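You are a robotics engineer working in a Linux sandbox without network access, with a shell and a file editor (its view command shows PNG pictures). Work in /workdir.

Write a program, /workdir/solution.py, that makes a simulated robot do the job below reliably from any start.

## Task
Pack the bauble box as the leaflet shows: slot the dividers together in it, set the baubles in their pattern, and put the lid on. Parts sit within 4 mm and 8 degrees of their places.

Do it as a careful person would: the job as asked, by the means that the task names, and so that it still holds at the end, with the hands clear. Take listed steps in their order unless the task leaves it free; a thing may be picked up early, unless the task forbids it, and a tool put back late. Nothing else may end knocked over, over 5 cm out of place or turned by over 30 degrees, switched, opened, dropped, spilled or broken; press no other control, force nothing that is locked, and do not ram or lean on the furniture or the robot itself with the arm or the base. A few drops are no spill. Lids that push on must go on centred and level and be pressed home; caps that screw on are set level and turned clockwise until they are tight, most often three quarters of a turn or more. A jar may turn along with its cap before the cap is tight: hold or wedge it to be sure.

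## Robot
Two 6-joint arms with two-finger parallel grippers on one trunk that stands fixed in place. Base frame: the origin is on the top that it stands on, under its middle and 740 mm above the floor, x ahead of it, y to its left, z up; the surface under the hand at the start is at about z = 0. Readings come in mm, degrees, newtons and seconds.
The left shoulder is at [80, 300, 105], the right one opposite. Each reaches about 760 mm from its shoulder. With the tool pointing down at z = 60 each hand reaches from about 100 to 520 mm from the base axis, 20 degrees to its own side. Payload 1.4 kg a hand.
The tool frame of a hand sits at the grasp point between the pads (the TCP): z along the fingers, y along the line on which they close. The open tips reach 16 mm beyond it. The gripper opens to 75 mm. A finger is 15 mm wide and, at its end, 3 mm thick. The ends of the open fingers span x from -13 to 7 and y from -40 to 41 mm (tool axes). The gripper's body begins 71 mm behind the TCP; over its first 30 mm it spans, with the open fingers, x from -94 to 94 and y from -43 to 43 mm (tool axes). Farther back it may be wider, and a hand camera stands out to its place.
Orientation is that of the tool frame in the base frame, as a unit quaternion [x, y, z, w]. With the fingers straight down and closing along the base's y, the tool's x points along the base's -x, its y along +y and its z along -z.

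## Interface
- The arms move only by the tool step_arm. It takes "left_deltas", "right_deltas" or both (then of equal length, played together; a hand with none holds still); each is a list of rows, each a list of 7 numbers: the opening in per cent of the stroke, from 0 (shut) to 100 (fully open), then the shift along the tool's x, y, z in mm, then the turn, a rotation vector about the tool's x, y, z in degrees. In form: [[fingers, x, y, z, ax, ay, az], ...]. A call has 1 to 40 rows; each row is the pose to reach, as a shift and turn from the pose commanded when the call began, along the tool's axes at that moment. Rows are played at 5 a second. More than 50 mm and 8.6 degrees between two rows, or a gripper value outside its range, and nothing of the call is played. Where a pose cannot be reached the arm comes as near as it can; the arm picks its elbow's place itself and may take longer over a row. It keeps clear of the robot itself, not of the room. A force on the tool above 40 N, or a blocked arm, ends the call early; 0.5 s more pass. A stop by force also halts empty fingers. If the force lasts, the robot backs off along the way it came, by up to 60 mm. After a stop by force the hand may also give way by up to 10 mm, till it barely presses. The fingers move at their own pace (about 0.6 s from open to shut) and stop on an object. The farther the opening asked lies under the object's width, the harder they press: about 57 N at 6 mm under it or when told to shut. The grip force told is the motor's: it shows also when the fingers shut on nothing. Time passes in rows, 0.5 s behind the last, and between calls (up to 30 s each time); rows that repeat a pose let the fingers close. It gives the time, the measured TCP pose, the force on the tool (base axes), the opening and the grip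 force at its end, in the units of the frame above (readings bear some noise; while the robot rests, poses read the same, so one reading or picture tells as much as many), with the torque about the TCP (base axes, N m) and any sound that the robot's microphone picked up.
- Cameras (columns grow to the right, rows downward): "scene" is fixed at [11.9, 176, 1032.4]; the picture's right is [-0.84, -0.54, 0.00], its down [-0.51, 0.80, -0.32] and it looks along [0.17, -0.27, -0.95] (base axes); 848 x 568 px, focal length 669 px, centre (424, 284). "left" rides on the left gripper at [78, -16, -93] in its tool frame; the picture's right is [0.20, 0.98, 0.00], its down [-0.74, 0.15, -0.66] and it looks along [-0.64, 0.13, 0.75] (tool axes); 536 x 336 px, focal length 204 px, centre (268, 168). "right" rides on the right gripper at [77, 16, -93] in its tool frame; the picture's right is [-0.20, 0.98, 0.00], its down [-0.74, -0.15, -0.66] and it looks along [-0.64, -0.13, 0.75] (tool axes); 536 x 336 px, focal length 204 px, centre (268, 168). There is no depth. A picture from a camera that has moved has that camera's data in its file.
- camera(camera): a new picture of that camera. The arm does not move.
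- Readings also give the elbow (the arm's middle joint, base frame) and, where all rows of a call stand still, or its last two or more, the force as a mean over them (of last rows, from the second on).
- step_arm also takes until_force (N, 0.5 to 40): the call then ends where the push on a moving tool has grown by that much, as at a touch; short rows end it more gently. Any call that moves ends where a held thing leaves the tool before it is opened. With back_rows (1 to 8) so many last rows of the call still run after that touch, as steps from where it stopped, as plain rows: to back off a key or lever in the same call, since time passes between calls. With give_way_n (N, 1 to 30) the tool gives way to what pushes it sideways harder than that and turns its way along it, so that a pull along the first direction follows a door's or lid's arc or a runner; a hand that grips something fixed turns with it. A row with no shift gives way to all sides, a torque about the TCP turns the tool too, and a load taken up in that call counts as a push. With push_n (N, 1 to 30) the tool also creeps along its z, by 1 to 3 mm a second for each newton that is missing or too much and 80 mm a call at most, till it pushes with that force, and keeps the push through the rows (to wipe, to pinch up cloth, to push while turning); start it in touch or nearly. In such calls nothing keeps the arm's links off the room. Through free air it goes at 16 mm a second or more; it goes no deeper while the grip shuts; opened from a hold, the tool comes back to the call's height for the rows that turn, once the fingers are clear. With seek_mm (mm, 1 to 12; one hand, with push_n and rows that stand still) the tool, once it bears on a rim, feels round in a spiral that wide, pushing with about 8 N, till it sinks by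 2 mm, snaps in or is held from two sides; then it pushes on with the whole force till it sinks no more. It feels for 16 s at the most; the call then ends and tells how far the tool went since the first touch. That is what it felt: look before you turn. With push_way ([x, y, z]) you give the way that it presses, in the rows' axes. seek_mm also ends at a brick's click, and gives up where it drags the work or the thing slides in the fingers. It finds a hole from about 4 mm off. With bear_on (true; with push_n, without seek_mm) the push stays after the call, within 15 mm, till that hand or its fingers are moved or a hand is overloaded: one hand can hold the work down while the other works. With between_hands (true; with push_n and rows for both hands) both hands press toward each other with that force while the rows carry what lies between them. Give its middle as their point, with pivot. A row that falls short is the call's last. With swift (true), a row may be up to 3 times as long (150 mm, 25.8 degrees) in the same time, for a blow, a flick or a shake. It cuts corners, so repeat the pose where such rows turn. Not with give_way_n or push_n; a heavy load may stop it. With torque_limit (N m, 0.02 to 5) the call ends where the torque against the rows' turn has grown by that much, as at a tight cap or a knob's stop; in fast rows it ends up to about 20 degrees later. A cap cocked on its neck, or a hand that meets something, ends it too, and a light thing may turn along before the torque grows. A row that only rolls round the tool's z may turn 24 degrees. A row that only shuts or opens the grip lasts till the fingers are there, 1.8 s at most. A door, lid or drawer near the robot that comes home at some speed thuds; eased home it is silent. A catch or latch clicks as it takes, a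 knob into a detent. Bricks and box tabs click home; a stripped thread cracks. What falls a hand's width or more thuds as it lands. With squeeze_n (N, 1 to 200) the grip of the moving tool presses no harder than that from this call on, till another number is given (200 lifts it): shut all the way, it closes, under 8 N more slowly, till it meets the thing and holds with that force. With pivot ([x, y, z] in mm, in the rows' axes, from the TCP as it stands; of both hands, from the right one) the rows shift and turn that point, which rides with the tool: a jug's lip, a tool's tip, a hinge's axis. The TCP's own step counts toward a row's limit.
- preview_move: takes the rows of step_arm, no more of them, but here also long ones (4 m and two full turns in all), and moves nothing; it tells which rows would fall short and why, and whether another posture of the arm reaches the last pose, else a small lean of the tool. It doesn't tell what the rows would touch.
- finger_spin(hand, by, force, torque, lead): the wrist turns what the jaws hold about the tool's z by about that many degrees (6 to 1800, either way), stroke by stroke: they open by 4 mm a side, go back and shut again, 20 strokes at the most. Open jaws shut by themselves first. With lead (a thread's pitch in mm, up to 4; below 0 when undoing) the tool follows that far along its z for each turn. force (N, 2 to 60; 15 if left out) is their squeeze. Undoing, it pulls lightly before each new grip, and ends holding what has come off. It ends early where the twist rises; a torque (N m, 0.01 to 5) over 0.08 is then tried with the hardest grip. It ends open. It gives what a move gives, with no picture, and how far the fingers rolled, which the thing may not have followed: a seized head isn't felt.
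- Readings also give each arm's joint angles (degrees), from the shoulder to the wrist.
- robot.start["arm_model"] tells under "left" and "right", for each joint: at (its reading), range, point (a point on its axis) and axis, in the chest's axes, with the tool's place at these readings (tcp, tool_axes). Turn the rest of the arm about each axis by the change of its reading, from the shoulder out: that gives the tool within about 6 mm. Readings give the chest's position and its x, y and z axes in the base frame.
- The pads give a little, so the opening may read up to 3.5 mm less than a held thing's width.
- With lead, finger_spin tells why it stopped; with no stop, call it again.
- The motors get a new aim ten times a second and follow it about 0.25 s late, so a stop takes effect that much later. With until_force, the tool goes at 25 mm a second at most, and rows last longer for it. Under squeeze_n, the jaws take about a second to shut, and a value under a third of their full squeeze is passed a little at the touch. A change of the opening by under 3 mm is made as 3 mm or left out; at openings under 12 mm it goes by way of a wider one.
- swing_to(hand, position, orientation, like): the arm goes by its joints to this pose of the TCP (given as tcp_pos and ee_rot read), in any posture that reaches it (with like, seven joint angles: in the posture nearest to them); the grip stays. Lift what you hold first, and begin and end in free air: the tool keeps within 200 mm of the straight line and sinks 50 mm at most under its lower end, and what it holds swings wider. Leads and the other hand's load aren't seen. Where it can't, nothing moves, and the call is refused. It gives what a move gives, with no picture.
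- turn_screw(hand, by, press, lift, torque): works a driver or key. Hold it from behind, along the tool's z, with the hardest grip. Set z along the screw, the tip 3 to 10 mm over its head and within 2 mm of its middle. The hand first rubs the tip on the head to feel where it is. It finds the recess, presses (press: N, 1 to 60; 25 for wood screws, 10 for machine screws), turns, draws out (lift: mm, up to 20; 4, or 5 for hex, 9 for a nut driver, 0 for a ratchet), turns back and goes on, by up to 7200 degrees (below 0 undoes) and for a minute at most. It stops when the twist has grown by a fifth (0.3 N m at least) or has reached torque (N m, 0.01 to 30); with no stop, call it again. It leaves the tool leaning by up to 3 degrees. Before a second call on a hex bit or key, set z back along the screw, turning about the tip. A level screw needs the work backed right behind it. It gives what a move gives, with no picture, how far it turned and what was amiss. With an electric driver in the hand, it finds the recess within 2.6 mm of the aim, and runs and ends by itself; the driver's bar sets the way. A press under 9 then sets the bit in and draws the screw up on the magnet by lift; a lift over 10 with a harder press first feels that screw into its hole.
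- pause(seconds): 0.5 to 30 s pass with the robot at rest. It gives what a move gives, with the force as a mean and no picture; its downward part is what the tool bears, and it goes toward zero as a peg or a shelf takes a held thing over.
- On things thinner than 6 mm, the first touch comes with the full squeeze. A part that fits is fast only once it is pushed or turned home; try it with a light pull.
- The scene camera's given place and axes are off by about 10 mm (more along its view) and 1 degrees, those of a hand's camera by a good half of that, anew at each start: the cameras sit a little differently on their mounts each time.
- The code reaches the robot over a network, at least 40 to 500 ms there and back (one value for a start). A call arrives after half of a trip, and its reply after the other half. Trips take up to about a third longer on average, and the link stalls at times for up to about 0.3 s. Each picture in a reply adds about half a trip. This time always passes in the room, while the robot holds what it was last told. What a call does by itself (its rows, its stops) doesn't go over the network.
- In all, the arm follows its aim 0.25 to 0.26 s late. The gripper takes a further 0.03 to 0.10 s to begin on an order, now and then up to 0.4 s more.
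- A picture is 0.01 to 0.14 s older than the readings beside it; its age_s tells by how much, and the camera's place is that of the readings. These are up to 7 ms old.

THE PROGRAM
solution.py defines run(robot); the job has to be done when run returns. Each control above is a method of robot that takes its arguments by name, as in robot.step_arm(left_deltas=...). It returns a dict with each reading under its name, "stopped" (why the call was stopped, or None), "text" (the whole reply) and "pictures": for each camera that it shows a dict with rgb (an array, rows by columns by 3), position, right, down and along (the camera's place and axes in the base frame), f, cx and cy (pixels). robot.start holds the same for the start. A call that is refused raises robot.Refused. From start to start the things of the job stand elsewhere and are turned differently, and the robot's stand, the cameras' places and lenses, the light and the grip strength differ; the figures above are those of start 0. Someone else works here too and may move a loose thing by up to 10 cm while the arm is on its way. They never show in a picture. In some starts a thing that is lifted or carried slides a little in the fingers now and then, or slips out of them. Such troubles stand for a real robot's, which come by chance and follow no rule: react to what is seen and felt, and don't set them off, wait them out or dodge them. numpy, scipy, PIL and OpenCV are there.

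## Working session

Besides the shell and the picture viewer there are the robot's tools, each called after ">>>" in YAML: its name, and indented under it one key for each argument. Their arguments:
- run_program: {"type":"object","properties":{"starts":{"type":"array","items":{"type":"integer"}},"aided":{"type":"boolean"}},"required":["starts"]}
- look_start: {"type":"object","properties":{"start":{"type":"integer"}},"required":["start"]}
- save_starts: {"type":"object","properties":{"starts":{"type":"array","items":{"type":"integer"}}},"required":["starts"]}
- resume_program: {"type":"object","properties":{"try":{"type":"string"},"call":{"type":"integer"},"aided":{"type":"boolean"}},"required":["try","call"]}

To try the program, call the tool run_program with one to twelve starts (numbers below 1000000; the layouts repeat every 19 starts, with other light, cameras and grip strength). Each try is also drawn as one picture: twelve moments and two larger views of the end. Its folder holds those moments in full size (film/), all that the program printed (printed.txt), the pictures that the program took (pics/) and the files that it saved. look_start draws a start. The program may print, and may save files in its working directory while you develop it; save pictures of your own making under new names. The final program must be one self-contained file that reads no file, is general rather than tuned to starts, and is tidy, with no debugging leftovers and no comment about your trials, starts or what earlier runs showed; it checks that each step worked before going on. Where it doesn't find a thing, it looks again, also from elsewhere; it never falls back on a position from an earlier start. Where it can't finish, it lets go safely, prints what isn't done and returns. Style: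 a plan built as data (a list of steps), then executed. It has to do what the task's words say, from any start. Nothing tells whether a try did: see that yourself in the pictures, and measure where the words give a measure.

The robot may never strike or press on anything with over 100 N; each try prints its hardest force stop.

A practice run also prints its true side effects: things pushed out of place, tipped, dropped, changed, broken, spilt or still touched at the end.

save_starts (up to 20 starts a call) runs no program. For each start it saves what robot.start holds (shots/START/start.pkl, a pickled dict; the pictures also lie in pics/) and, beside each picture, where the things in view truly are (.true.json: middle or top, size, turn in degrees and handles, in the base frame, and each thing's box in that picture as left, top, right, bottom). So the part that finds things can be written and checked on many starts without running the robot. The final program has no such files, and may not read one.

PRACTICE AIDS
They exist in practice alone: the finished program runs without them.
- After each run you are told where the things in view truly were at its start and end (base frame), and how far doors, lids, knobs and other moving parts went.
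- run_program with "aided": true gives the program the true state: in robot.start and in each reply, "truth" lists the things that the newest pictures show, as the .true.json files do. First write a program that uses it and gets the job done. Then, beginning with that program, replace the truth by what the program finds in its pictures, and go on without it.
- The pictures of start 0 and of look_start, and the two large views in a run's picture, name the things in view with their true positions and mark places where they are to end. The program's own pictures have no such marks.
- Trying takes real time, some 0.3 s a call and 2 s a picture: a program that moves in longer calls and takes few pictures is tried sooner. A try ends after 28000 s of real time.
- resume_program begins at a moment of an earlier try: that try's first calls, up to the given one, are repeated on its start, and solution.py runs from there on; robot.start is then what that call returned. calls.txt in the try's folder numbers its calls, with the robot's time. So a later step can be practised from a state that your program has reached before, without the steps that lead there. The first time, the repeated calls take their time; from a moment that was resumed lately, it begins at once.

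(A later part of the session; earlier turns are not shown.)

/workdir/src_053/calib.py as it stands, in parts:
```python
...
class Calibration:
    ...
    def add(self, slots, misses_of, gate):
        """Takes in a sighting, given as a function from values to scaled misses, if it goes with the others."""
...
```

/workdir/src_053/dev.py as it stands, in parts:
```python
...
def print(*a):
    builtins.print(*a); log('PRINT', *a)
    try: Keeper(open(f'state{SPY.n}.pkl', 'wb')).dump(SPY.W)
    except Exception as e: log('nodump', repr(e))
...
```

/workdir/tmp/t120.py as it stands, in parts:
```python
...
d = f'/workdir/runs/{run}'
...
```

View /workdir/runs/053_start228/film.png

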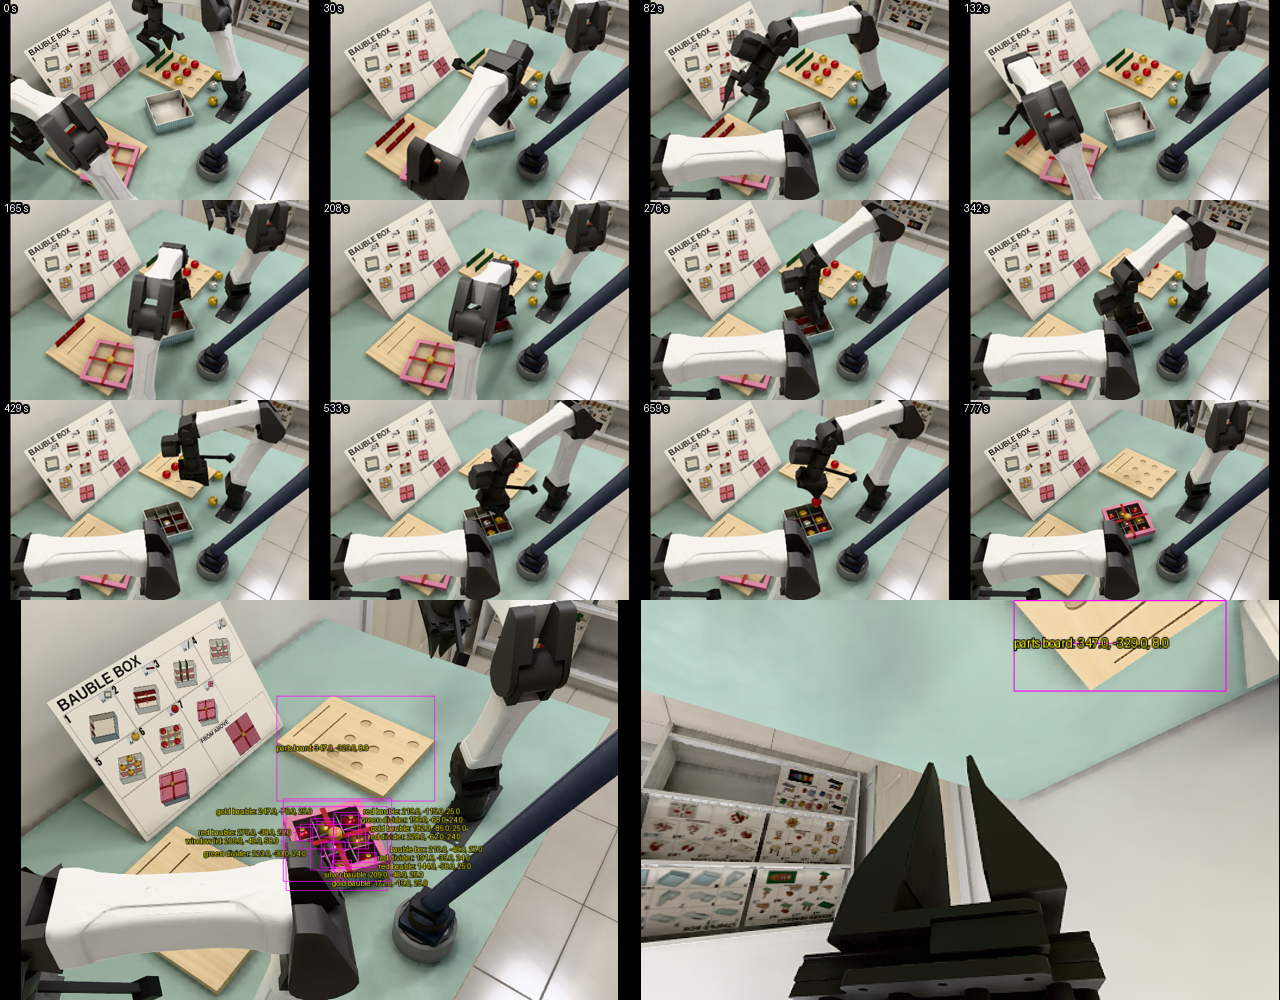

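View /workdir/runs/053_start226/film.png

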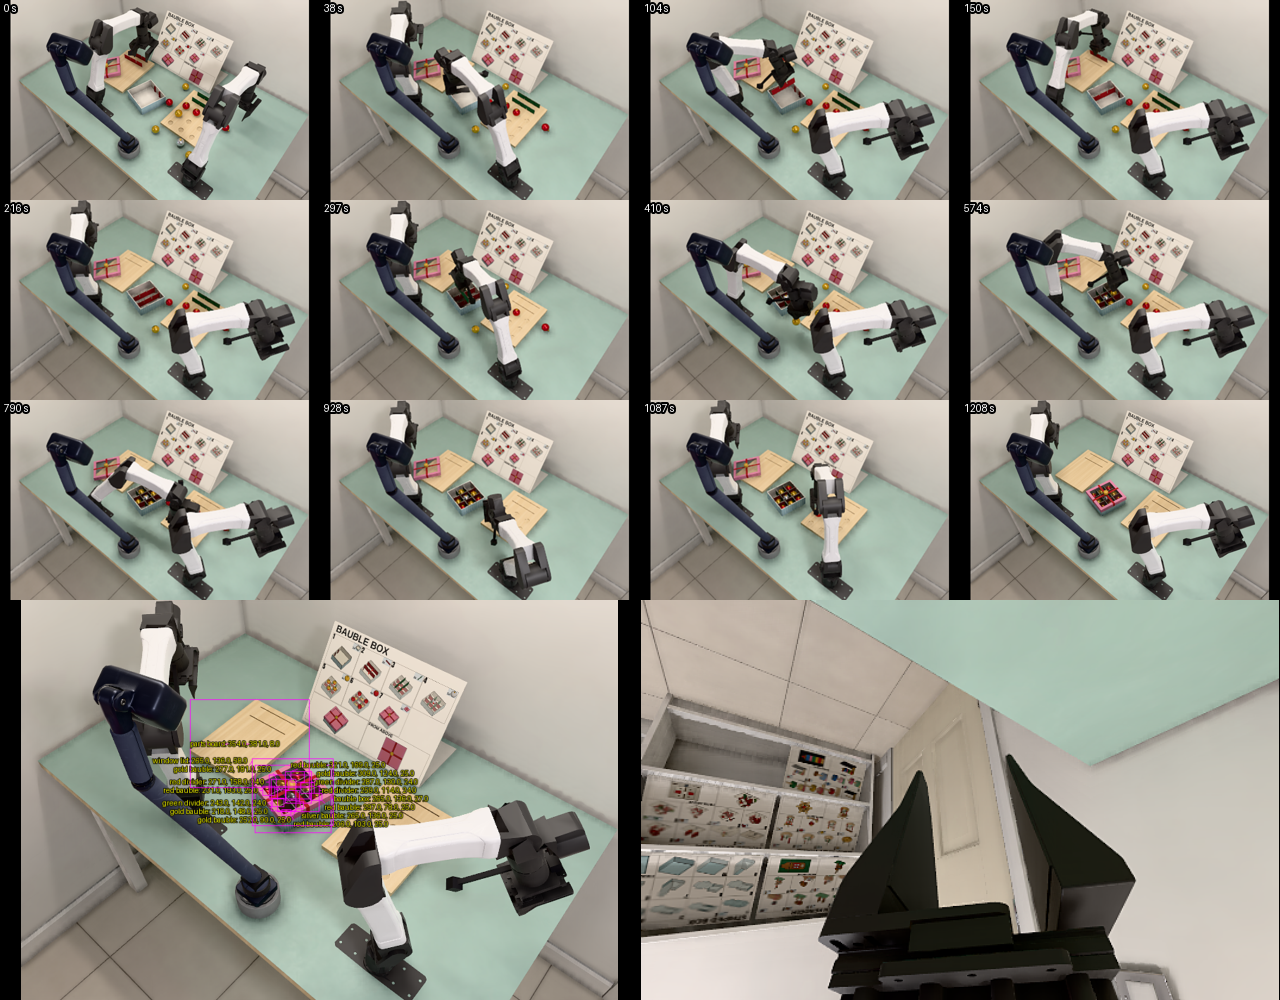

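```bash
cd /workdir; cat > tmp/check_end.py <<'EOF'
import re,sys,numpy as np
def check(name,line):
    items=[(m.group(1).strip(),np.array(eval(m.group(2))),float(m.group(3))) for m in re.finditer(r'([a-z ]+) middle (\[[^\]]+\]), turned (-?[\d.]+)',line)]
    box=[i for i in items if i[0]=='bauble box'][0]; a=np.radians(box[2]); R=np.array([[np.cos(a),np.sin(a)],[-np.sin(a),np.cos(a)]])
    worst={}; cells=set(); zs={}; ang=0
    for n,p,t in items:
        q=R@(p-box[1])[:2]
        if n.endswith('bauble'):
            c=np.round(q/47); e=np.linalg.norm(q-47*c); cells.add(tuple(c))
            assert {'silver bauble':0,'gold bauble':1,'red bauble':2}[n]==np.abs(c).sum(),(name,n,c)
        elif n=='red divider': e=np.hypot(q[0],abs(q[1])-23.5); ang=max(ang,abs((t-box[2]+90)%180-90))
        elif n=='green divider': e=np.hypot(q[1],abs(q[0])-23.5); ang=max(ang,abs((t-box[2])%180-90))
        elif n=='window lid': e=np.linalg.norm(q); ang=max(ang,abs((t-box[2]+45)%90-45))
        else: continue
        k=n.split()[-1]; worst[k]=max(worst.get(k,0),e); zs.setdefault(k,set()).add(p[2])
    print(name,len(cells),{k:round(v,1) for k,v in worst.items()},{k:sorted(map(float,v)) for k,v in zs.items()},'yaw',ang)
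for l in open(sys.argv[1]):
    if l.strip(): check(*l.split(':',1))
EOF
cat > tmp/end053.txt <<'EOF'
221: bauble box middle [264.0, 118.0, 27.0], turned -52.0 degrees; red divider middle [282.0, 131.0, 24.0], turned 128.0 degrees; red divider middle [246.0, 103.0, 24.0], turned 128.0 degrees; green divider middle [278.0, 99.0, 24.0], turned -141.0 degrees; green divider middle [250.0, 136.0, 24.0], turned -142.0 degrees; silver bauble middle [264.0, 119.0, 25.0], turned -41.0 degrees; gold bauble middle [235.0, 155.0, 25.0], turned 156.0 degrees; gold bauble middle [293.0, 80.0, 25.0], turned 150.0 degrees; gold bauble middle [300.0, 146.0, 25.0], turned -152.0 degrees; gold bauble middle [227.0, 89.0, 25.0], turned -82.0 degrees; red bauble middle [255.0, 51.0, 25.0], turned -72.0 degrees; red bauble middle [198.0, 125.0, 25.0], turned -63.0 degrees; red bauble middle [272.0, 184.0, 25.0], turned -53.0 degrees; red bauble middle [330.0, 110.0, 25.0], turned -73.0 degrees; window lid middle [265.0, 118.0, 58.0], turned -52.0 degrees
222: bauble box middle [340.0, 235.0, 27.0], turned 110.0 degrees; red divider middle [362.0, 242.0, 24.0], turned 110.0 degrees; red divider middle [319.0, 227.0, 24.0], turned 110.0 degrees; green divider middle [348.0, 213.0, 24.0], turned 20.0 degrees; green divider middle [333.0, 256.0, 24.0], turned 19.0 degrees; silver bauble middle [341.0, 235.0, 25.0], turned -9.0 degrees; gold bauble middle [297.0, 219.0, 25.0], turned -6.0 degrees; gold bauble middle [356.0, 191.0, 25.0], turned -51.0 degrees; gold bauble middle [383.0, 251.0, 25.0], turned -53.0 degrees; gold bauble middle [324.0, 279.0, 25.0], turned -41.0 degrees; red bauble middle [311.0, 174.0, 25.0], turned -60.0 degrees; red bauble middle [278.0, 263.0, 25.0], turned -49.0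 degrees; red bauble middle [368.0, 295.0, 25.0], turned -31.0 degrees; red bauble middle [400.0, 207.0, 25.0], turned -60.0 degrees; window lid middle [340.0, 235.0, 58.0], turned -160.0 degrees
223: bauble box middle [318.0, 216.0, 27.0], turned 30.0 degrees; red divider middle [330.0, 196.0, 24.0], turned -151.0 degrees; red divider middle [308.0, 236.0, 24.0], turned -150.0 degrees; green divider middle [299.0, 205.0, 24.0], turned -60.0 degrees; green divider middle [339.0, 227.0, 24.0], turned -61.0 degrees; silver bauble middle [320.0, 216.0, 25.0], turned -40.0 degrees; gold bauble middle [296.0, 257.0, 25.0], turned -54.0 degrees; gold bauble middle [342.0, 176.0, 25.0], turned -64.0 degrees; gold bauble middle [278.0, 192.0, 25.0], turned -82.0 degrees; gold bauble middle [360.0, 240.0, 25.0], turned -50.0 degrees; red bauble middle [253.0, 234.0, 25.0], turned -50.0 degrees; red bauble middle [336.0, 280.0, 25.0], turned -50.0 degrees; red bauble middle [383.0, 199.0, 25.0], turned -50.0 degrees; red bauble middle [301.0, 151.0, 25.0], turned -91.0 degrees; window lid middle [319.0, 215.0, 58.0], turned 30.0 degrees
224: bauble box middle [366.0, 127.0, 27.0], turned -172.0 degrees; red divider middle [368.0, 104.0, 24.0], turned 8.0 degrees; red divider middle [363.0, 150.0, 24.0], turned 9.0 degrees; green divider middle [343.0, 124.0, 24.0], turned -84.0 degrees; green divider middle [388.0, 130.0, 24.0], turned -82.0 degrees; silver bauble middle [366.0, 128.0, 25.0], turned 14.0 degrees; gold bauble middle [360.0, 174.0, 25.0], turned -54.0 degrees; gold bauble middle [320.0, 120.0, 25.0], turned -81.0 degrees; gold bauble middle [370.0, 82.0, 25.0], turned -63.0 degrees; gold bauble middle [413.0, 134.0, 25.0], turned -66.0 degrees; red bauble middle [313.0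, 166.0, 25.0], turned -54.0 degrees; red bauble middle [405.0, 180.0, 25.0], turned -54.0 degrees; red bauble middle [326.0, 74.0, 25.0], turned 113.0 degrees; red bauble middle [418.0, 86.0, 25.0], turned -127.0 degrees; window lid middle [365.0, 126.0, 58.0], turned 8.0 degrees
225: bauble box middle [266.0, 126.0, 27.0], turned 59.0 degrees; red divider middle [286.0, 115.0, 24.0], turned -122.0 degrees; red divider middle [246.0, 139.0, 24.0], turned -122.0 degrees; green divider middle [253.0, 107.0, 24.0], turned 149.0 degrees; green divider middle [279.0, 146.0, 24.0], turned -32.0 degrees; silver bauble middle [266.0, 127.0, 25.0], turned -111.0 degrees; gold bauble middle [226.0, 150.0, 25.0], turned -59.0 degrees; gold bauble middle [241.0, 87.0, 25.0], turned 148.0 degrees; gold bauble middle [306.0, 105.0, 25.0], turned -60.0 degrees; gold bauble middle [291.0, 167.0, 25.0], turned -60.0 degrees; red bauble middle [201.0, 112.0, 25.0], turned -63.0 degrees; red bauble middle [247.0, 191.0, 25.0], turned -70.0 degrees; red bauble middle [329.0, 141.0, 25.0], turned -60.0 degrees; red bauble middle [282.0, 63.0, 25.0], turned -68.0 degrees; window lid middle [266.0, 127.0, 58.0], turned 149.0 degrees
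226: bauble box middle [265.0, 136.0, 27.0], turned -15.0 degrees; red divider middle [271.0, 158.0, 24.0], turned 165.0 degrees; red divider middle [259.0, 114.0, 24.0], turned -15.0 degrees; green divider middle [287.0, 130.0, 24.0], turned -105.0 degrees; green divider middle [243.0, 142.0, 24.0], turned -106.0 degrees; silver bauble middle [265.0, 136.0, 25.0], turned 26.0 degrees; gold bauble middle [309.0, 124.0, 25.0], turned 118.0 degrees; gold bauble middle [218.0, 148.0, 25.0], turned -131.0 degrees; gold bauble middle [277.0, 181.0, 25.0], turned 123.0 degrees; gold bauble middle [252.0, 90.0, 25.0], turned -86.0 degrees; red bauble middle [231.0, 193.0, 25.0], turned 8.0 degrees; red bauble middle [206.0, 103.0, 25.0], turned -66.0 degrees; red bauble middle [321.0, 169.0, 25.0], turned -120.0 degrees; red bauble middle [297.0, 78.0, 25.0], turned -66.0 degrees; window lid middle [265.0, 136.0, 58.0], turned 165.0 degrees
227: bauble box middle [315.0, 180.0, 27.0], turned -162.0 degrees; red divider middle [323.0, 158.0, 24.0], turned -162.0 degrees; red divider middle [309.0, 202.0, 24.0], turned -162.0 degrees; green divider middle [294.0, 173.0, 24.0], turned -72.0 degrees; green divider middle [337.0, 187.0, 24.0], turned -72.0 degrees; silver bauble middle [316.0, 180.0, 25.0], turned -41.0 degrees; gold bauble middle [301.0, 225.0, 25.0], turned 38.0 degrees; gold bauble middle [330.0, 136.0, 25.0], turned 50.0 degrees; gold bauble middle [270.0, 165.0, 25.0], turned -93.0 degrees; gold bauble middle [360.0, 195.0, 25.0], turned 93.0 degrees; red bauble middle [373.0, 151.0, 25.0], turned -112.0 degrees; red bauble middle [345.0, 240.0, 25.0], turned -52.0 degrees; red bauble middle [285.0, 121.0, 25.0], turned -93.0 degrees; red bauble middle [256.0,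 210.0, 25.0], turned -62.0 degrees; window lid middle [316.0, 180.0, 58.0], turned 108.0 degrees
228: bauble box middle [210.0, -49.0, 27.0], turned 54.0 degrees; red divider middle [228.0, -62.0, 24.0], turned -126.0 degrees; red divider middle [191.0, -35.0, 24.0], turned -126.0 degrees; green divider middle [196.0, -68.0, 24.0], turned -36.0 degrees; green divider middle [223.0, -30.0, 24.0], turned -36.0 degrees; silver bauble middle [209.0, -48.0, 25.0], turned -177.0 degrees; gold bauble middle [172.0, -19.0, 25.0], turned 32.0 degrees; gold bauble middle [182.0, -85.0, 25.0], turned -9.0 degrees; gold bauble middle [247.0, -76.0, 25.0], turned -28.0 degrees; gold bauble middle [237.0, -11.0, 25.0], turned -45.0 degrees; red bauble middle [144.0, -58.0, 25.0], turned -21.0 degrees; red bauble middle [199.0, 17.0, 25.0], turned -36.0 degrees; red bauble middle [275.0, -38.0, 25.0], turned -28.0 degrees; red bauble middle [219.0, -115.0, 25.0], turned -47.0 degrees; window lid middle [209.0, -49.0, 58.0], turned -126.0 degrees
229: bauble box middle [303.0, 145.0, 27.0], turned -138.0 degrees; red divider middle [319.0, 128.0, 24.0], turned -138.0 degrees; red divider middle [288.0, 163.0, 24.0], turned -138.0 degrees; green divider middle [286.0, 130.0, 24.0], turned -48.0 degrees; green divider middle [321.0, 161.0, 24.0], turned -47.0 degrees; silver bauble middle [302.0, 145.0, 25.0], turned -51.0 degrees; gold bauble middle [271.0, 180.0, 25.0], turned 19.0 degrees; gold bauble middle [333.0, 110.0, 25.0], turned -161.0 degrees; gold bauble middle [267.0, 115.0, 25.0], turned -51.0 degrees; gold bauble middle [337.0, 176.0, 25.0], turned -71.0 degrees; red bauble middle [236.0, 150.0, 25.0], turned -70.0 degrees; red bauble middle [304.0, 212.0, 25.0], turned -61.0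 degrees; red bauble middle [370.0, 142.0, 25.0], turned -68.0 degrees; red bauble middle [299.0, 79.0, 25.0], turned -71.0 degrees; window lid middle [303.0, 144.0, 58.0], turned -138.0 degrees
230: bauble box middle [324.0, 196.0, 27.0], turned -97.0 degrees; red divider middle [347.0, 193.0, 24.0], turned -97.0 degrees; red divider middle [301.0, 199.0, 24.0], turned -97.0 degrees; green divider middle [322.0, 173.0, 24.0], turned -6.0 degrees; green divider middle [327.0, 219.0, 24.0], turned -7.0 degrees; silver bauble middle [325.0, 195.0, 25.0], turned -64.0 degrees; gold bauble middle [319.0, 149.0, 25.0], turned -7.0 degrees; gold bauble middle [330.0, 243.0, 25.0], turned 36.0 degrees; gold bauble middle [370.0, 190.0, 25.0], turned -57.0 degrees; gold bauble middle [278.0, 202.0, 25.0], turned -64.0 degrees; red bauble middle [270.0, 157.0, 25.0], turned -55.0 degrees; red bauble middle [281.0, 249.0, 25.0], turned 78.0 degrees; red bauble middle [377.0, 239.0, 25.0], turned -33.0 degrees; red bauble middle [366.0, 143.0, 25.0], turned -67.0 degrees; window lid middle [325.0, 196.0, 58.0], turned -7.0 degrees
231: bauble box middle [388.0, 59.0, 27.0], turned -60.0 degrees; red divider middle [368.0, 47.0, 24.0], turned 120.0 degrees; red divider middle [408.0, 70.0, 24.0], turned -60.0 degrees; green divider middle [400.0, 39.0, 24.0], turned -150.0 degrees; green divider middle [377.0, 79.0, 24.0], turned -150.0 degrees; silver bauble middle [389.0, 57.0, 25.0], turned 101.0 degrees; gold bauble middle [348.0, 34.0, 25.0], turned 81.0 degrees; gold bauble middle [428.0, 80.0, 25.0], turned 136.0 degrees; gold bauble middle [413.0, 18.0, 25.0], turned -59.0 degrees; gold bauble middle [365.0, 99.0, 25.0], turned -84.0 degrees; red bauble middle [371.0, -6.0,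 25.0], turned -81.0 degrees; red bauble middle [324.0, 75.0, 25.0], turned -70.0 degrees; red bauble middle [452.0, 42.0, 25.0], turned -57.0 degrees; red bauble middle [404.0, 121.0, 25.0], turned -90.0 degrees; window lid middle [388.0, 58.0, 58.0], turned -150.0 degrees
232: bauble box middle [329.0, 197.0, 27.0], turned -63.0 degrees; red divider middle [350.0, 207.0, 24.0], turned 117.0 degrees; red divider middle [309.0, 187.0, 24.0], turned 117.0 degrees; green divider middle [340.0, 177.0, 24.0], turned 27.0 degrees; green divider middle [319.0, 218.0, 24.0], turned 26.0 degrees; silver bauble middle [328.0, 197.0, 25.0], turned 56.0 degrees; gold bauble middle [370.0, 218.0, 25.0], turned 113.0 degrees; gold bauble middle [308.0, 239.0, 25.0], turned -1.0 degrees; gold bauble middle [352.0, 155.0, 25.0], turned -66.0 degrees; gold bauble middle [288.0, 175.0, 25.0], turned -64.0 degrees; red bauble middle [264.0, 217.0, 25.0], turned 156.0 degrees; red bauble middle [308.0, 134.0, 25.0], turned -99.0 degrees; red bauble middle [349.0, 260.0, 25.0], turned -34.0 degrees; red bauble middle [391.0, 177.0, 25.0], turned -72.0 degrees; window lid middle [329.0, 196.0, 58.0], turned 117.0 degrees
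EOF
python3 tmp/check_end.py tmp/end053.txt; cat tmp/t120.py; awk '$4=="camera"{printf "%s(%s) ",$1,$2}' runs/053_start226/calls.txt
```

```text
221 9 {'divider': np.float64(1.6), 'bauble': np.float64(1.4), 'lid': np.float64(1.0)} {'divider': [24.0], 'bauble': [25.0], 'lid': [58.0]} yaw 1.0
222 9 {'divider': np.float64(1.5), 'bauble': np.float64(1.8), 'lid': 0} {'divider': [24.0], 'bauble': [25.0], 'lid': [58.0]} yaw 1.0
223 9 {'divider': np.float64(1.8), 'bauble': np.float64(2.0), 'lid': np.float64(1.4)} {'divider': [24.0], 'bauble': [25.0], 'lid': [58.0]} yaw 1.0
224 9 {'divider': np.float64(1.3), 'bauble': np.float64(3.0), 'lid': np.float64(1.4)} {'divider': [24.0], 'bauble': [25.0], 'lid': [58.0]} yaw 2.0
225 9 {'divider': np.float64(1.5), 'bauble': np.float64(3.2), 'lid': np.float64(1.0)} {'divider': [24.0], 'bauble': [25.0], 'lid': [58.0]} yaw 1.0
226 9 {'divider': np.float64(0.7), 'bauble': np.float64(1.6), 'lid': 0} {'divider': [24.0], 'bauble': [25.0], 'lid': [58.0]} yaw 1.0
227 9 {'divider': np.float64(1.4), 'bauble': np.float64(1.7), 'lid': np.float64(1.0)} {'divider': [24.0], 'bauble': [25.0], 'lid': [58.0]} yaw 0
228 9 {'divider': np.float64(1.3), 'bauble': np.float64(2.4), 'lid': np.float64(1.0)} {'divider': [24.0], 'bauble': [25.0], 'lid': [58.0]} yaw 0
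229 9 {'divider': np.float64(0.9), 'bauble': np.float64(2.6), 'lid': np.float64(1.0)} {'divider': [24.0], 'bauble': [25.0], 'lid': [58.0]} yaw 1.0
230 9 {'divider': np.float64(0.9), 'bauble': np.float64(2.5), 'lid': np.float64(1.0)} {'divider': [24.0], 'bauble': [25.0], 'lid': [58.0]} yaw 1.0
231 9 {'divider': np.float64(0.8), 'bauble': np.float64(2.6), 'lid': np.float64(1.0)} {'divider': [24.0], 'bauble': [25.0], 'lid': [58.0]} yaw 0
232 9 {'divider': np.float64(1.2), 'bauble': np.float64(1.9), 'lid': np.float64(1.0)} {'divider': [24.0], 'bauble': [25.0], 'lid': [58.0]} yaw 1.0
import sys, glob, os, cv2, numpy as np
run = sys.argv[1]; want = eval(sys.argv[2]); cols = int(sys.argv[3]) if len(sys.argv) > 3 else 3
d = f'/workdir/runs/{run}'
cams = [l.split() for l in open(d + '/calls.txt') if 'camera' in l]
pics = sorted(p for p in glob.glob(d + '/pics/*.png') if not os.path.basename(p).startswith('000'))
tiles = []
for c, p in zip(cams, pics):
    if int(c[0]) in want:
        im = cv2.imread(p); cv2.putText(im, f'#{c[0]} {c[1]}s {os.path.basename(p)}', (5, 15), 0, 0.5, (0, 0, 255), 1); tiles.append(im)
while len(tiles) % cols: tiles.append(0 * tiles[0])
cv2.imwrite('s.png', np.vstack([np.hstack(tiles[i:i + cols]) for i in range(0, len(tiles), cols)]))
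print(len(cams), len(pics))
5(7.1) 7(13.0) 9(16.0) 11(19.7) 14(28.9) 16(32.0) 19(39.5) 21(41.9) 23(71.0) 26(81.0) 28(86.7) 32(92.2) 35(99.1) 49(117.8) 62(138.3) 64(142.3) 66(147.7) 73(155.5) 76(162.6) 90(181.3) 106(204.2) 108(209.4) 111(221.2) 115(226.7) 118(232.1) 133(251.4) 148(273.8) 150(277.4) 152(282.5) 157(289.0) 160(294.9) 177(316.4) 194(340.3) 196(343.8) 198(348.4) 201(358.4) 211(369.7) 214(375.2) 227(392.1) 229(395.0) 231(400.1) 237(407.7) 240(413.0) 251(428.1) 253(431.2) 255(436.7) 264(446.2) 267(451.0) 275(463.6) 277(467.4) 280(477.0) 282(481.1) 284(489.4) 286(492.1) 288(494.9) 290(498.2) 295(509.3) 297(515.9) 299(519.0) 308(529.0) 311(534.7) 320(548.0) 323(557.2) 329(564.4) 332(569.1) 342(583.7) 344(587.4) 346(595.2) 348(598.0) 350(600.9) 352(604.7) 356(616.8) 358(624.6) 360(626.8) 362(628.9) 364(632.7) 368(644.9) 370(651.2) 372(655.5) 379(663.8) 382(670.8) 394(686.4) 396(693.0) 400(704.5) 409(714.8) 412(720.1) 420(733.2) 423(742.2) 431(751.2) 434(756.3) 443(769.4) 445(772.6) 447(777.9) 449(782.0) 451(790.0) 453(792.4) 455(794.8) 457(797.4) 461(807.9) 463(813.3) 472(823.8) 475(828.8) 483(842.3) 485(845.2) 487(850.3) 496(860.1) 499(865.1) 513(884.6) 515(887.9) 518(896.2) 520(899.5) 522(906.2) 525(914.0) 530(920.4) 533(928.4) 543(944.1) 545(951.0) 554(960.5) 557(965.2) 567(979.9) 570(988.6) 575(994.9) 578(999.7) 588(1013.4) 590(1018.4) 592(1021.6) 594(1027.4) 596(1032.0) 602(1038.8) 605(1046.2) 612(1057.2) 614(1062.2) 616(1064.2) 619(1071.6) 624(1077.8) 627(1083.3) 635(1096.5) 639(1107.8) 648(1117.2) 651(1122.5) 665(1140.3) 667(1142.5) 669(1144.6) 671(1147.1) 673(1149.2) 675(1151.6) 677(1154.0) 679(1156.3) 681(1158.7) 683(1161.0) 685(1164.5) 687(1169.5) 695(1179.5) 698(1186.0) 710(1204.2) 
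```

```bash
cd /workdir; cat src/world.py src/plan.py
```

```text
# What is known of the table.

PARKED = np.array([-40.0, -15.0, 100.0, 70.0, 90.0, 0.0])
ROBOT_FEET = [rod([0, 0, 0], [-20, 0, 700], 45)] + [rod([60, y, 0], [60, y, 70], 45) for y in (-300, 300)]
ROBOT_FEET += [rod([60, y - 80, 0], [60, y + 80, 0], 50) for y in (-300, 300)]
BOARD_HALF, BOARD_TO_GROOVES = (140.0, 105.0), 96.0
DIMPLES = grid((14, -48, -110), (-64, 0, 64), (IN_DIMPLE,)).T


def bump(place, width):
    """A weight for each cell of the map that falls off around a place."""
    return np.exp(-0.5 * np.sum(((MAP - np.asarray(place)[:2]) / width) ** 2, axis=2))


def levelled(pose, z=0.0):
    return flat_pose(pose[0, 3], pose[1, 3], z, yaw_of(pose))


class World:
    """The arms, and what is known of the things on the table."""

    def __init__(self, robot, parts):
        self.robot, self.calibration, self.parts = robot, Calibration(), parts
        self.arms = {side: Arm(robot, side) for side in ("left", "right")}
        self.box, self.lanes, self.boards, self.leaflet_foot, self.left_edge = None, 0.0, {}, 450.0, 580.0
        self.loose, self.packed, self.done, self.dimples, self.unread = [], {}, set(), [], []
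        self.disturbed = self.ready_to_shut = False
        self.unseen, self.wood, self.lookouts = bump((300, 50), (170, 380)), np.zeros(MAP.shape[:2]), []
        for arm in self.arms.values():
            arm.fellow = self.arms["left" if arm.side == "right" else "right"]
            self.calibration.enrol(arm)
            self.calibration.see_tips(arm, View(robot.start["pictures"][arm.side], arm.balance, arm.opening))

    def fixtures(self):
        """The table, the leaflet's slope, the walls behind and beside the table, and the robot's own feet."""
        return [block(frame(None, [300, 0, -100]), (900, 900), 100),
                block(frame(ry(18), [self.leaflet_foot + 10, 100, 0]), (10, 900), 290),
                block(frame(None, [self.leaflet_foot + 290, 0, 0]), (100, 900), 900),
                block(frame(None, [300, self.left_edge + 85, 0]), (900, 100), 900),
                *ROBOT_FEET]

    def overhead(self, arm, parked=False):
        """What an arm keeps clear of on its way above the table, with the other one where it is, or parked."""
        items = self.fixtures() + [block(frame(), (900, 900), ALL_BELOW)]
        items += [solid for thing in self.strays() for solid in thing.solids(thing.pose)]
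        return Solids(items + arm.fellow.solids(PARKED if parked else arm.fellow.joints))

    def around(self, without=None, extra=()):
        """What a hand keeps clear of down among the things."""
        items = self.fixtures() + [block(board, BOARD_HALF, BOARD_TOP) for board in self.boards.values()] + list(extra)
        items += [(self.box @ frame(None, (low + high) / 2), (high - low) / 2, 0.0)
                  for low, high in np.array(wall_blocks())]
        items += [solid for thing in self.loose if thing is not without for solid in thing.solids(thing.pose)]
        items += [solid for step, thing in self.packed.items() if thing is not without
                  for solid in thing.solids(self.box @ step.place)]
        return Solids(items)

    def beside(self, arm, without=None):
        """The same, with the other arm parked."""
        return self.around(without, arm.fellow.solids(PARKED))

    def hider(self, view):
        """A test for the points that the box's walls or its dividers hide in a picture."""
        blocks, back = wall_blocks(), inverse(self.box)
        for step in self.packed:
            if step.kind is Divider:
                corners = apply(step.place, Divider.CORNERS)
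                blocks.append([corners.min(axis=0), corners.max(axis=0)])
        return lambda points: shadowed(apply(back, points), apply(back, view.pose[:3, 3]), blocks)

    def in_box(self, place):
        return np.abs(apply(inverse(self.box), place)[:2]).max() < BOX_INNER and place[2] < 45.0

    def strays(self):
        """The loose parts that lie in the box or on it."""
        return [thing for thing in self.loose if np.abs(apply(inverse(self.box), thing.place)[:2]).max() < BOX_HALF + 4]

    def cell(self, place):
        """Where a bauble belongs in the cell of the box that is nearest to a place."""
        steps = np.round(apply(inverse(self.box), place)[:2] / CELLS)
        return apply(self.box, np.r_[CELLS * steps, IN_BOX])

    def lies_at(self, thing, step):
        return np.linalg.norm(thing.place - apply(self.box, step.place[:3, 3])) < 15.0

    def held(self):
        """The grasp of the hand that holds a part, if one does."""
        return self.arms["left"].held or self.arms["right"].held

    def rest_height(self, place):
        """How high the centre of a bauble lies that rests at a place."""
        if self.in_box(place):
            return IN_BOX
        if any(np.linalg.norm(dimple[:2] - place[:2]) < 12 for dimple in self.dimples):
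            return IN_DIMPLE
        on_board = any((np.abs(apply(inverse(board), place)[:2]) < BOARD_HALF).all() for board in self.boards.values())
        return BOARD_TOP + BALL if on_board else ON_TABLE

    def park(self, arm):
        if np.abs(arm.joints - PARKED).max() > 5.0:
            arm.go(PARKED, self.overhead(arm))

    def go(self, arm, goal, **options):
        """Takes an arm through free air, with the other one out of its way."""
        self.park(arm.fellow)
        arm.go(goal, self.overhead(arm), **options)

    def look_at(self, target, distances, sights=(-UP,), earlier=(), rays=(15, 24)):
        """Pictures a target along one of the sights, as nearly as may be, and not along the earlier ones."""
        options, apart = [], 12.0 if self.in_box(target) else 32.0
        for arm in [self.held().arm] if self.held() else self.arms.values():
            q, sight, distance = viewpoints(arm, target, self.overhead(arm, parked=True), distances, rays)
            cost = 0.5 * angle_between(sight[:, None], np.array(sights)).min(axis=1) + 0.15 * distance
            cost += 3.0 * (travel(arm.joints, q) + travel(arm.fellow.joints, PARKED))
            for old in earlier:
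                cost += 1.2 * np.maximum(apart - angle_between(sight, old), 0.0)
            options += [(cost.min(), arm.side, q[np.argmin(cost)])] if len(q) else []
        if not options:
            raise Failure("no camera can get a view of that place")
        _, side, goal = min(options)
        self.go(self.arms[side], goal)
        view = (self.held() or self.arms[side]).look()
        view.sight = unit(target - view.pose[:3, 3])
        return view

    def circle_box(self, arm):
        """Pictures the box from postures that differ, until the arm's errors are known; gives the views."""
        views, done, lost = [], [], self.box is None
        places = itertools.cycle([(320, 60), (300, 200), (300, -100), (200, 60), (400, 60)])
        for distance in (380, 200, 300, 220, 260, 200, 330, 240, 300, 200, 280, 340):
            if self.calibration.knows(arm):
                break
            self.park(arm.fellow)
            target = np.r_[next(places), BOX_HEIGHT] if lost else self.box[:3, 3] + BOX_HEIGHT * UP
            distances = [380] if lost else [distance, distance + 90]
            q, sight, _ = viewpoints(arm, target, self.overhead(arm), distances, [20])
            if not len(q):
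                continue
            novelty = np.min([np.linalg.norm((q - old) * [1, 1, 1, 0.7, 1, 0.4], axis=1) for old in done]
                             + [np.full(len(q), 55.0)], axis=0)
            done.append(q[np.argmax(novelty - 0.6 * angle_between(sight, -UP) - 6.0 * travel(arm.joints, q))])
            self.go(arm, done[-1])
            views.append(arm.look())
            self.calibration.see_tips(arm, views[-1])
            fit = find_box(views[-1], rough=True)
            lost = fit is None and (self.box is None or not lost)
            if fit is not None:
                self.calibration.see_box(arm, fit)
                self.box = levelled(arm.pose @ arm.mount @ fit.pose)
        return views

    def calibrate(self):
        """Learns both arms' errors from views of the box, and gives the views."""
        for arm in self.arms.values():
            arm.swing(arm.joints)
        views = [view for arm in 2 * list(self.arms.values()) for view in self.circle_box(arm)]
        for arm in self.arms.values():
            if not self.calibration.knows(arm, 2, 0):
                raise Failure(f"the {arm.side} camera didn't find the box")
        for view in views:
            view.tool = view.arm.errors.tool(*view.state)
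            view.pose = view.tool @ view.arm.mount
        return views

    def see_box(self, view, anywhere=True):
        """The box as this picture has it, or None; keeps track of its place and of the way that its guides run."""
        fit = fit_box(view, self.box, False, (10, 5, 3, 2), True) if self.wanted(Divider, "green") == 0 else None
        fit = fit or fit_box(view, self.box, False, (10, 5, 3, 2)) or (find_box(view) if anywhere else None)
        if fit is None:
            return None
        place = fit.place @ frame(rz(90.0 * np.round(wrap(yaw_of(self.box) - yaw_of(fit.place)) / 90.0)))
        if not self.packed:
            (red, seen), (other_red, other_seen) = (lane_redness(view, place @ frame(rz(turn))) for turn in (0, 90))
            self.lanes = min(self.lanes, 1.0) + red / (seen + 10.0) - other_red / (other_seen + 10.0)
            if self.lanes < 0.0:
                place, self.lanes = place @ frame(rz(90)), -self.lanes
        self.box = levelled(place)
        return place

    def box_stays(self, view):
        """Whether a picture from close by still shows the box where it was."""
        fit = fit_box(view, self.box, False, (10, 5, 3, 2))
        return fit is not None and np.linalg.norm(fit.place[:3, 3] - self.box[:3, 3]) < 12.0

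    def look_at_box(self, spot=(0.0, 0.0, BOX_HEIGHT), distances=(200, 240, 290), sights=(-UP,), earlier=()):
        """A picture of a spot in the box, and the box as it has it. The sights are given in the box's axes."""
        earlier, wide = list(earlier), False
        for _ in range(6):
            target = apply(self.box, spot)
            view = self.look_at(target, (330, 390) if wide else distances, sights @ self.box[:3, :3].T, earlier)
            place = self.see_box(view)
            if place is not None and not wide and np.linalg.norm(apply(place, spot) - target) < 25.0:
                self.see_cells(view, place)
                return view, place
            wide, earlier = place is None, earlier + [view.sight] * (place is None)
        raise Failure("the box isn't to be seen")

    def see_cells(self, view, box):
        """Takes note of baubles that have fallen onto the box or into it."""
        over = (np.abs((MAP - box[:2, 3]) @ box[:2, :2]) < BOX_HALF).all(axis=2)
        for colour in self.missed():
            for sphere in find_spheres(view, colour, over, PERCHED):
                if sphere.doubt < 3.0:
                    self.take_in(Bauble(colour, frame(None, sphere.centre), sphere.doubt / 2))
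        for step in self.parts:
            if step.kind is Bauble and step not in self.packed:
                centre = apply(box, step.place[:3, 3])
                if (colour := occupant(view, centre, self.hider(view))) in self.missed():
                    self.take_in(Bauble(colour, frame(None, centre), 3.0))

    def missed(self):
        """Once the dividers are in, the colours of which a bauble is missing."""
        return [colour for colour in LOOKS if self.lacks(Bauble, colour) and self.wanted(Divider, "green") == 0]

    def lose(self, thing):
        """Forgets a part that isn't where it was; it is looked for around there."""
        self.loose = [other for other in self.loose if other is not thing]
        self.unseen += bump(thing.place, 90.0)

    def wanted(self, kind, colour):
        """How many such parts are still to be packed."""
        return sum(step.kind is kind and step.colour == colour and step not in self.packed for step in self.parts)

    def known(self, kind, colour):
        return [thing for thing in self.loose if isinstance(thing, kind) and thing.colour == colour]

    def lacks(self, kind, colour):
        return len(self.known(kind, colour)) < self.wanted(kind, colour)

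    def all_known(self):
        return not any(self.lacks(step.kind, step.colour) for step in self.parts)

    def open_ground(self, view, kind):
        """The cells of the map on which such a loose part may be looked for in this picture."""
        spots = np.dstack([MAP, np.full(MAP.shape[:2], 24.0)])
        taken = ROBOT_FEET + [block(self.box, (BOX_HALF + 8,) * 2, 60)]
        taken += [ball(apply(lid.pose, 10 * UP), 45.0) for lid in self.known(Lid, "pink")]
        if kind is Bauble:
            taken += [block(thing.pose, (DIVIDER_HALF, 8.0), 60) for thing in self.loose if isinstance(thing, Divider)]
        if len(self.boards) == 2:
            middle = np.mean([board[1, 3] for board in self.boards.values()])
            taken.append(block(frame(None, [self.leaflet_foot + 200, middle, 0]), (200, 270), 60))
        back, eye = inverse(self.box), view.pose[:3, 3]
        hidden = shadowed(apply(back, spots.reshape(-1, 3)), apply(back, eye), wall_blocks()).reshape(MAP.shape[:2])
        free = (Solids(taken).gaps(spots) > 6.0) & (np.linalg.norm(spots - eye, axis=2) < 480)
        return free & ~hidden if kind is Bauble else free

    def see_table(self, view):
        """Keeps track of how far the table is known to reach, and of where it has been looked over."""
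        table, sight = view.from_above(np.float32(view.table), 0.0)
        rows = np.nonzero((cv2.erode(table, np.ones((3, 3), np.uint8)) > 0.9).sum(axis=0) > 15)[0]
        self.left_edge = max([self.left_edge, *MAP[0, rows, 1]])
        distance = np.linalg.norm(np.dstack([MAP, 0 * table]) - view.pose[:3, 3], axis=2)
        self.unseen *= 1.0 - 0.85 * cv2.erode(sight, np.ones((17, 17), np.uint8)) * ramp(-distance, -520, -380)
        wood = view.from_above(view.shade("wood"), BOARD_TOP)[0]
        self.wood = np.maximum(self.wood, cv2.erode(wood, np.ones((3, 3), np.uint8)))

    def note(self, view):
        """Brings what is known of the loose parts up to date with a picture. Baubles wait till the boards are known."""
        other = view.arm.fellow.solids(view.other_joints, 0.0)
        for thing in self.loose:
            if thing.missing(view, self.around(thing, other)):
                self.lose(thing)
        sorts = dict.fromkeys((step.kind, step.colour) for step in self.parts if step not in self.packed)
        for kind, colour in sorted(sorts, key=lambda sort: sort[0] is Bauble):
            if kind is Bauble and len(self.boards) < 2:
                self.unread.append(view)
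                break
            for thing in kind.find(self, view, colour):
                if Solids(other).gaps(np.linspace(thing.place, view.pose[:3, 3], 20)).min() > 0:
                    self.take_in(thing)
            if kind is Divider and not any(step.colour == colour for step in self.packed):
                self.place_board(colour)

    def take_in(self, thing):
        for old in self.known(type(thing), thing.colour):
            if old.same_as(thing):
                return old.merge(thing)
        self.loose.append(thing)

    def rested(self, sphere):
        """Sets a sighted bauble down on what lies under it; false if its outline speaks against every such place."""
        heights = np.array([IN_DIMPLE, IN_BOX, ON_TABLE, BOARD_TOP + BALL])
        heights = [z for z in heights if self.rest_height(sphere.at_height(z, 0.0)) == z and sphere.sound(z, z)]
        if heights:
            sphere.centre = sphere.at_height(min(heights, key=lambda z: abs(z - sphere.free[2])))
        return bool(heights) or (sphere.doubt < 3.0 and sphere.sound(ON_TABLE, PERCHED[1]))

    def place_board(self, colour):
        """Two dividers in their grooves tell where their board and its dimples are; the leaflet stands behind."""
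        for first, second in itertools.combinations(self.known(Divider, colour), 2):
            if np.abs(np.abs(apply(inverse(first.pose), second.place)) - [0, 48, 0]).max() < 8:
                yaw = np.mean([wrap(yaw_of(divider.pose) + 90.0, 180.0) for divider in (first, second)])
                middle = flat_pose(*(first.place + second.place)[:2] / 2, 0.0, yaw)
                self.boards[colour] = middle @ frame(None, [-BOARD_TO_GROOVES, 0, 0])
                self.leaflet_foot = max(apply(board, [158.0, 0, 0])[0] for board in self.boards.values())
                if colour == "green":
                    self.dimples = list(apply(self.boards[colour], DIMPLES))

    def inspect(self, thing):
        """Looks closely at a loose part; one that can't be made out there is forgotten."""
        earlier, seen = [], False
        for _ in range(3):
            view = self.look_at(thing.place, thing.DISTANCES, thing.sights(), earlier)
            earlier.append(view.sight)
            self.note(view)
            if thing not in self.loose:
                return False
            seen = thing.refit(self, view) or seen
            if seen and thing.sure():
                break
        if not seen:
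            self.lose(thing)
        return seen

    def search(self, enough, looks=12):
        """Looks into the box, then over the table, each time where least is known of it, until enough is found."""
        for spot in grid((-LANE, LANE), (-LANE, LANE), (IN_BOX,)).T:
            if self.missed() and not enough():
                self.look_at_box(spot)
        for _ in range(looks):
            if enough():
                break
            for board in self.boards.values():
                self.wood *= (np.abs((MAP - board[:2, 3]) @ board[:2, :2]) > np.add(BOARD_HALF, 25.0)).any(axis=2)
            ground = (MAP[..., 0] < self.leaflet_foot + 20) & (MAP[..., 1] < self.left_edge + 60)
            weight = cv2.GaussianBlur(np.float32((self.unseen + 3.0 * self.wood) * ground), (0, 0), 20.0)
            spot = np.r_[MAP[np.unravel_index(np.argmax(weight), weight.shape)], 20.0]
            earlier = [sight for old, sight in self.lookouts if np.linalg.norm(old - spot) < 130]
            self.unseen *= 1.0 - 0.5 * bump(spot, 70.0)
            self.wood *= 1.0 - 0.5 * bump(spot, 70.0)
            try:
                view = self.look_at(spot, (270, 310, 360), [unit([0.4, 0.0, -1.0])], earlier[-3:], (20, 28))
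            except Failure:
                continue
            self.lookouts.append((spot, view.sight))
            self.see_box(view, anywhere=False)
            self.see_table(view)
            self.note(view)
        return enough()

    def survey(self):
        """Finds the box, then the boards by their dividers, then the other parts."""
        views = self.calibrate()
        self.unseen = bump(self.box[:3, 3] + [40, 0, 0], (170, 330))
        for view in views:
            self.see_box(view)
            self.see_table(view)
            self.note(view)
        self.unseen = np.sqrt(self.unseen * bump(self.box[:3, 3] + [40, 0, 0], (170, 330)))
        if not self.search(lambda: len(self.boards) == 2, 20):
            raise Failure("the dividers aren't to be found")
        while self.unread:
            self.note(self.unread.pop(0))
        self.search(self.all_known, 6)


# Choosing postures.

ALL_BELOW = 64.0


def viewpoints(arm, target, solids, distances, rays, leans=(-20, 0, 20)):
    """Joint angles from which the camera has the target in view, with the way and the distance that it looks."""
    bearing = bearing_of(target - arm.chain.base)
    turn, pitch, lean, distance, ray = grid(range(-120, 121, 20), range(-20, 41, 10), leans, distances, rays)
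    axes = hand_turn(bearing + turn, pitch, lean)
    sight = np.c_[-np.sin(np.radians(ray)), 0 * ray, np.cos(np.radians(ray))]
    reach = arm.mount[:3, 3] + distance[:, None] * sight
    q = arm.chain.solve(frame(axes, target - (axes @ reach[..., None])[..., 0]))
    sight = (axes @ sight[..., None])[..., 0]
    keep = (arm.margin(q) > 3.0) & (q[:, 1] > -40.0) & (angle_between(sight, -UP) < 62.0)
    if keep.any():
        keep[keep] = arm.clearance(q[keep], solids) > 8.0
    return q[keep], sight[keep], distance[keep]


def travel(start, q):
    """About how many seconds the way between joint angles takes."""
    turns = np.abs(q - start)
    return np.maximum((turns / Arm.JOINT_PACE).max(axis=-1), (turns[..., 0] + turns[..., 5]) / 10) / 5


def effort(arm, poses, lifts, solids, opening):
    """The cost of working at each tool pose, coming down on it from so far above; infinite where that can't be done."""
    flat, lifts = poses.reshape(-1, 4, 4), np.broadcast_to(lifts, poses.shape[:-2]).ravel()
    q = np.array([arm.chain.solve(arm.above(flat, share * lifts)) for share in (0.0, 0.12, 0.25, 0.6, 1.0)])
    margin, cost = arm.margin(q).min(axis=0), np.full(len(flat), np.inf)
    keep = (margin > 1.5) & (flat[:, 2, 2] < -0.5) & (np.abs(flat[:, 2, 1]) < 0.5)
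    if keep.any():
        gap = arm.clearance(q[::2, keep], solids, opening, loaded=False).min(axis=0)
        strain = np.abs(q[0, keep, 4] - 90) / 15 + np.abs(q[0, keep, 5]) / 60 + 8 * ramp(-q[0, keep, 2], -70, -28) ** 2
        strain += 3 * ramp(np.linalg.norm((flat[keep, :3, 3] - arm.chain.base)[:, :2], axis=1), 400, 560)
        cost[keep] = np.where(gap > 0.0, 8 * ramp(-margin[keep], -10, 0) ** 2 + 20 * ramp(-gap, -7, 0) ** 2 + strain
                              + 12 * np.abs(flat[keep, 2, 1]), np.inf)
    return cost.reshape(poses.shape[:-2])
```

```bash
cd /workdir/tmp; python3 t120.py 053_start226 "[277,280,282,284,286,288,290,295,297,299,344,346]" 3
```

```text
155 155
```

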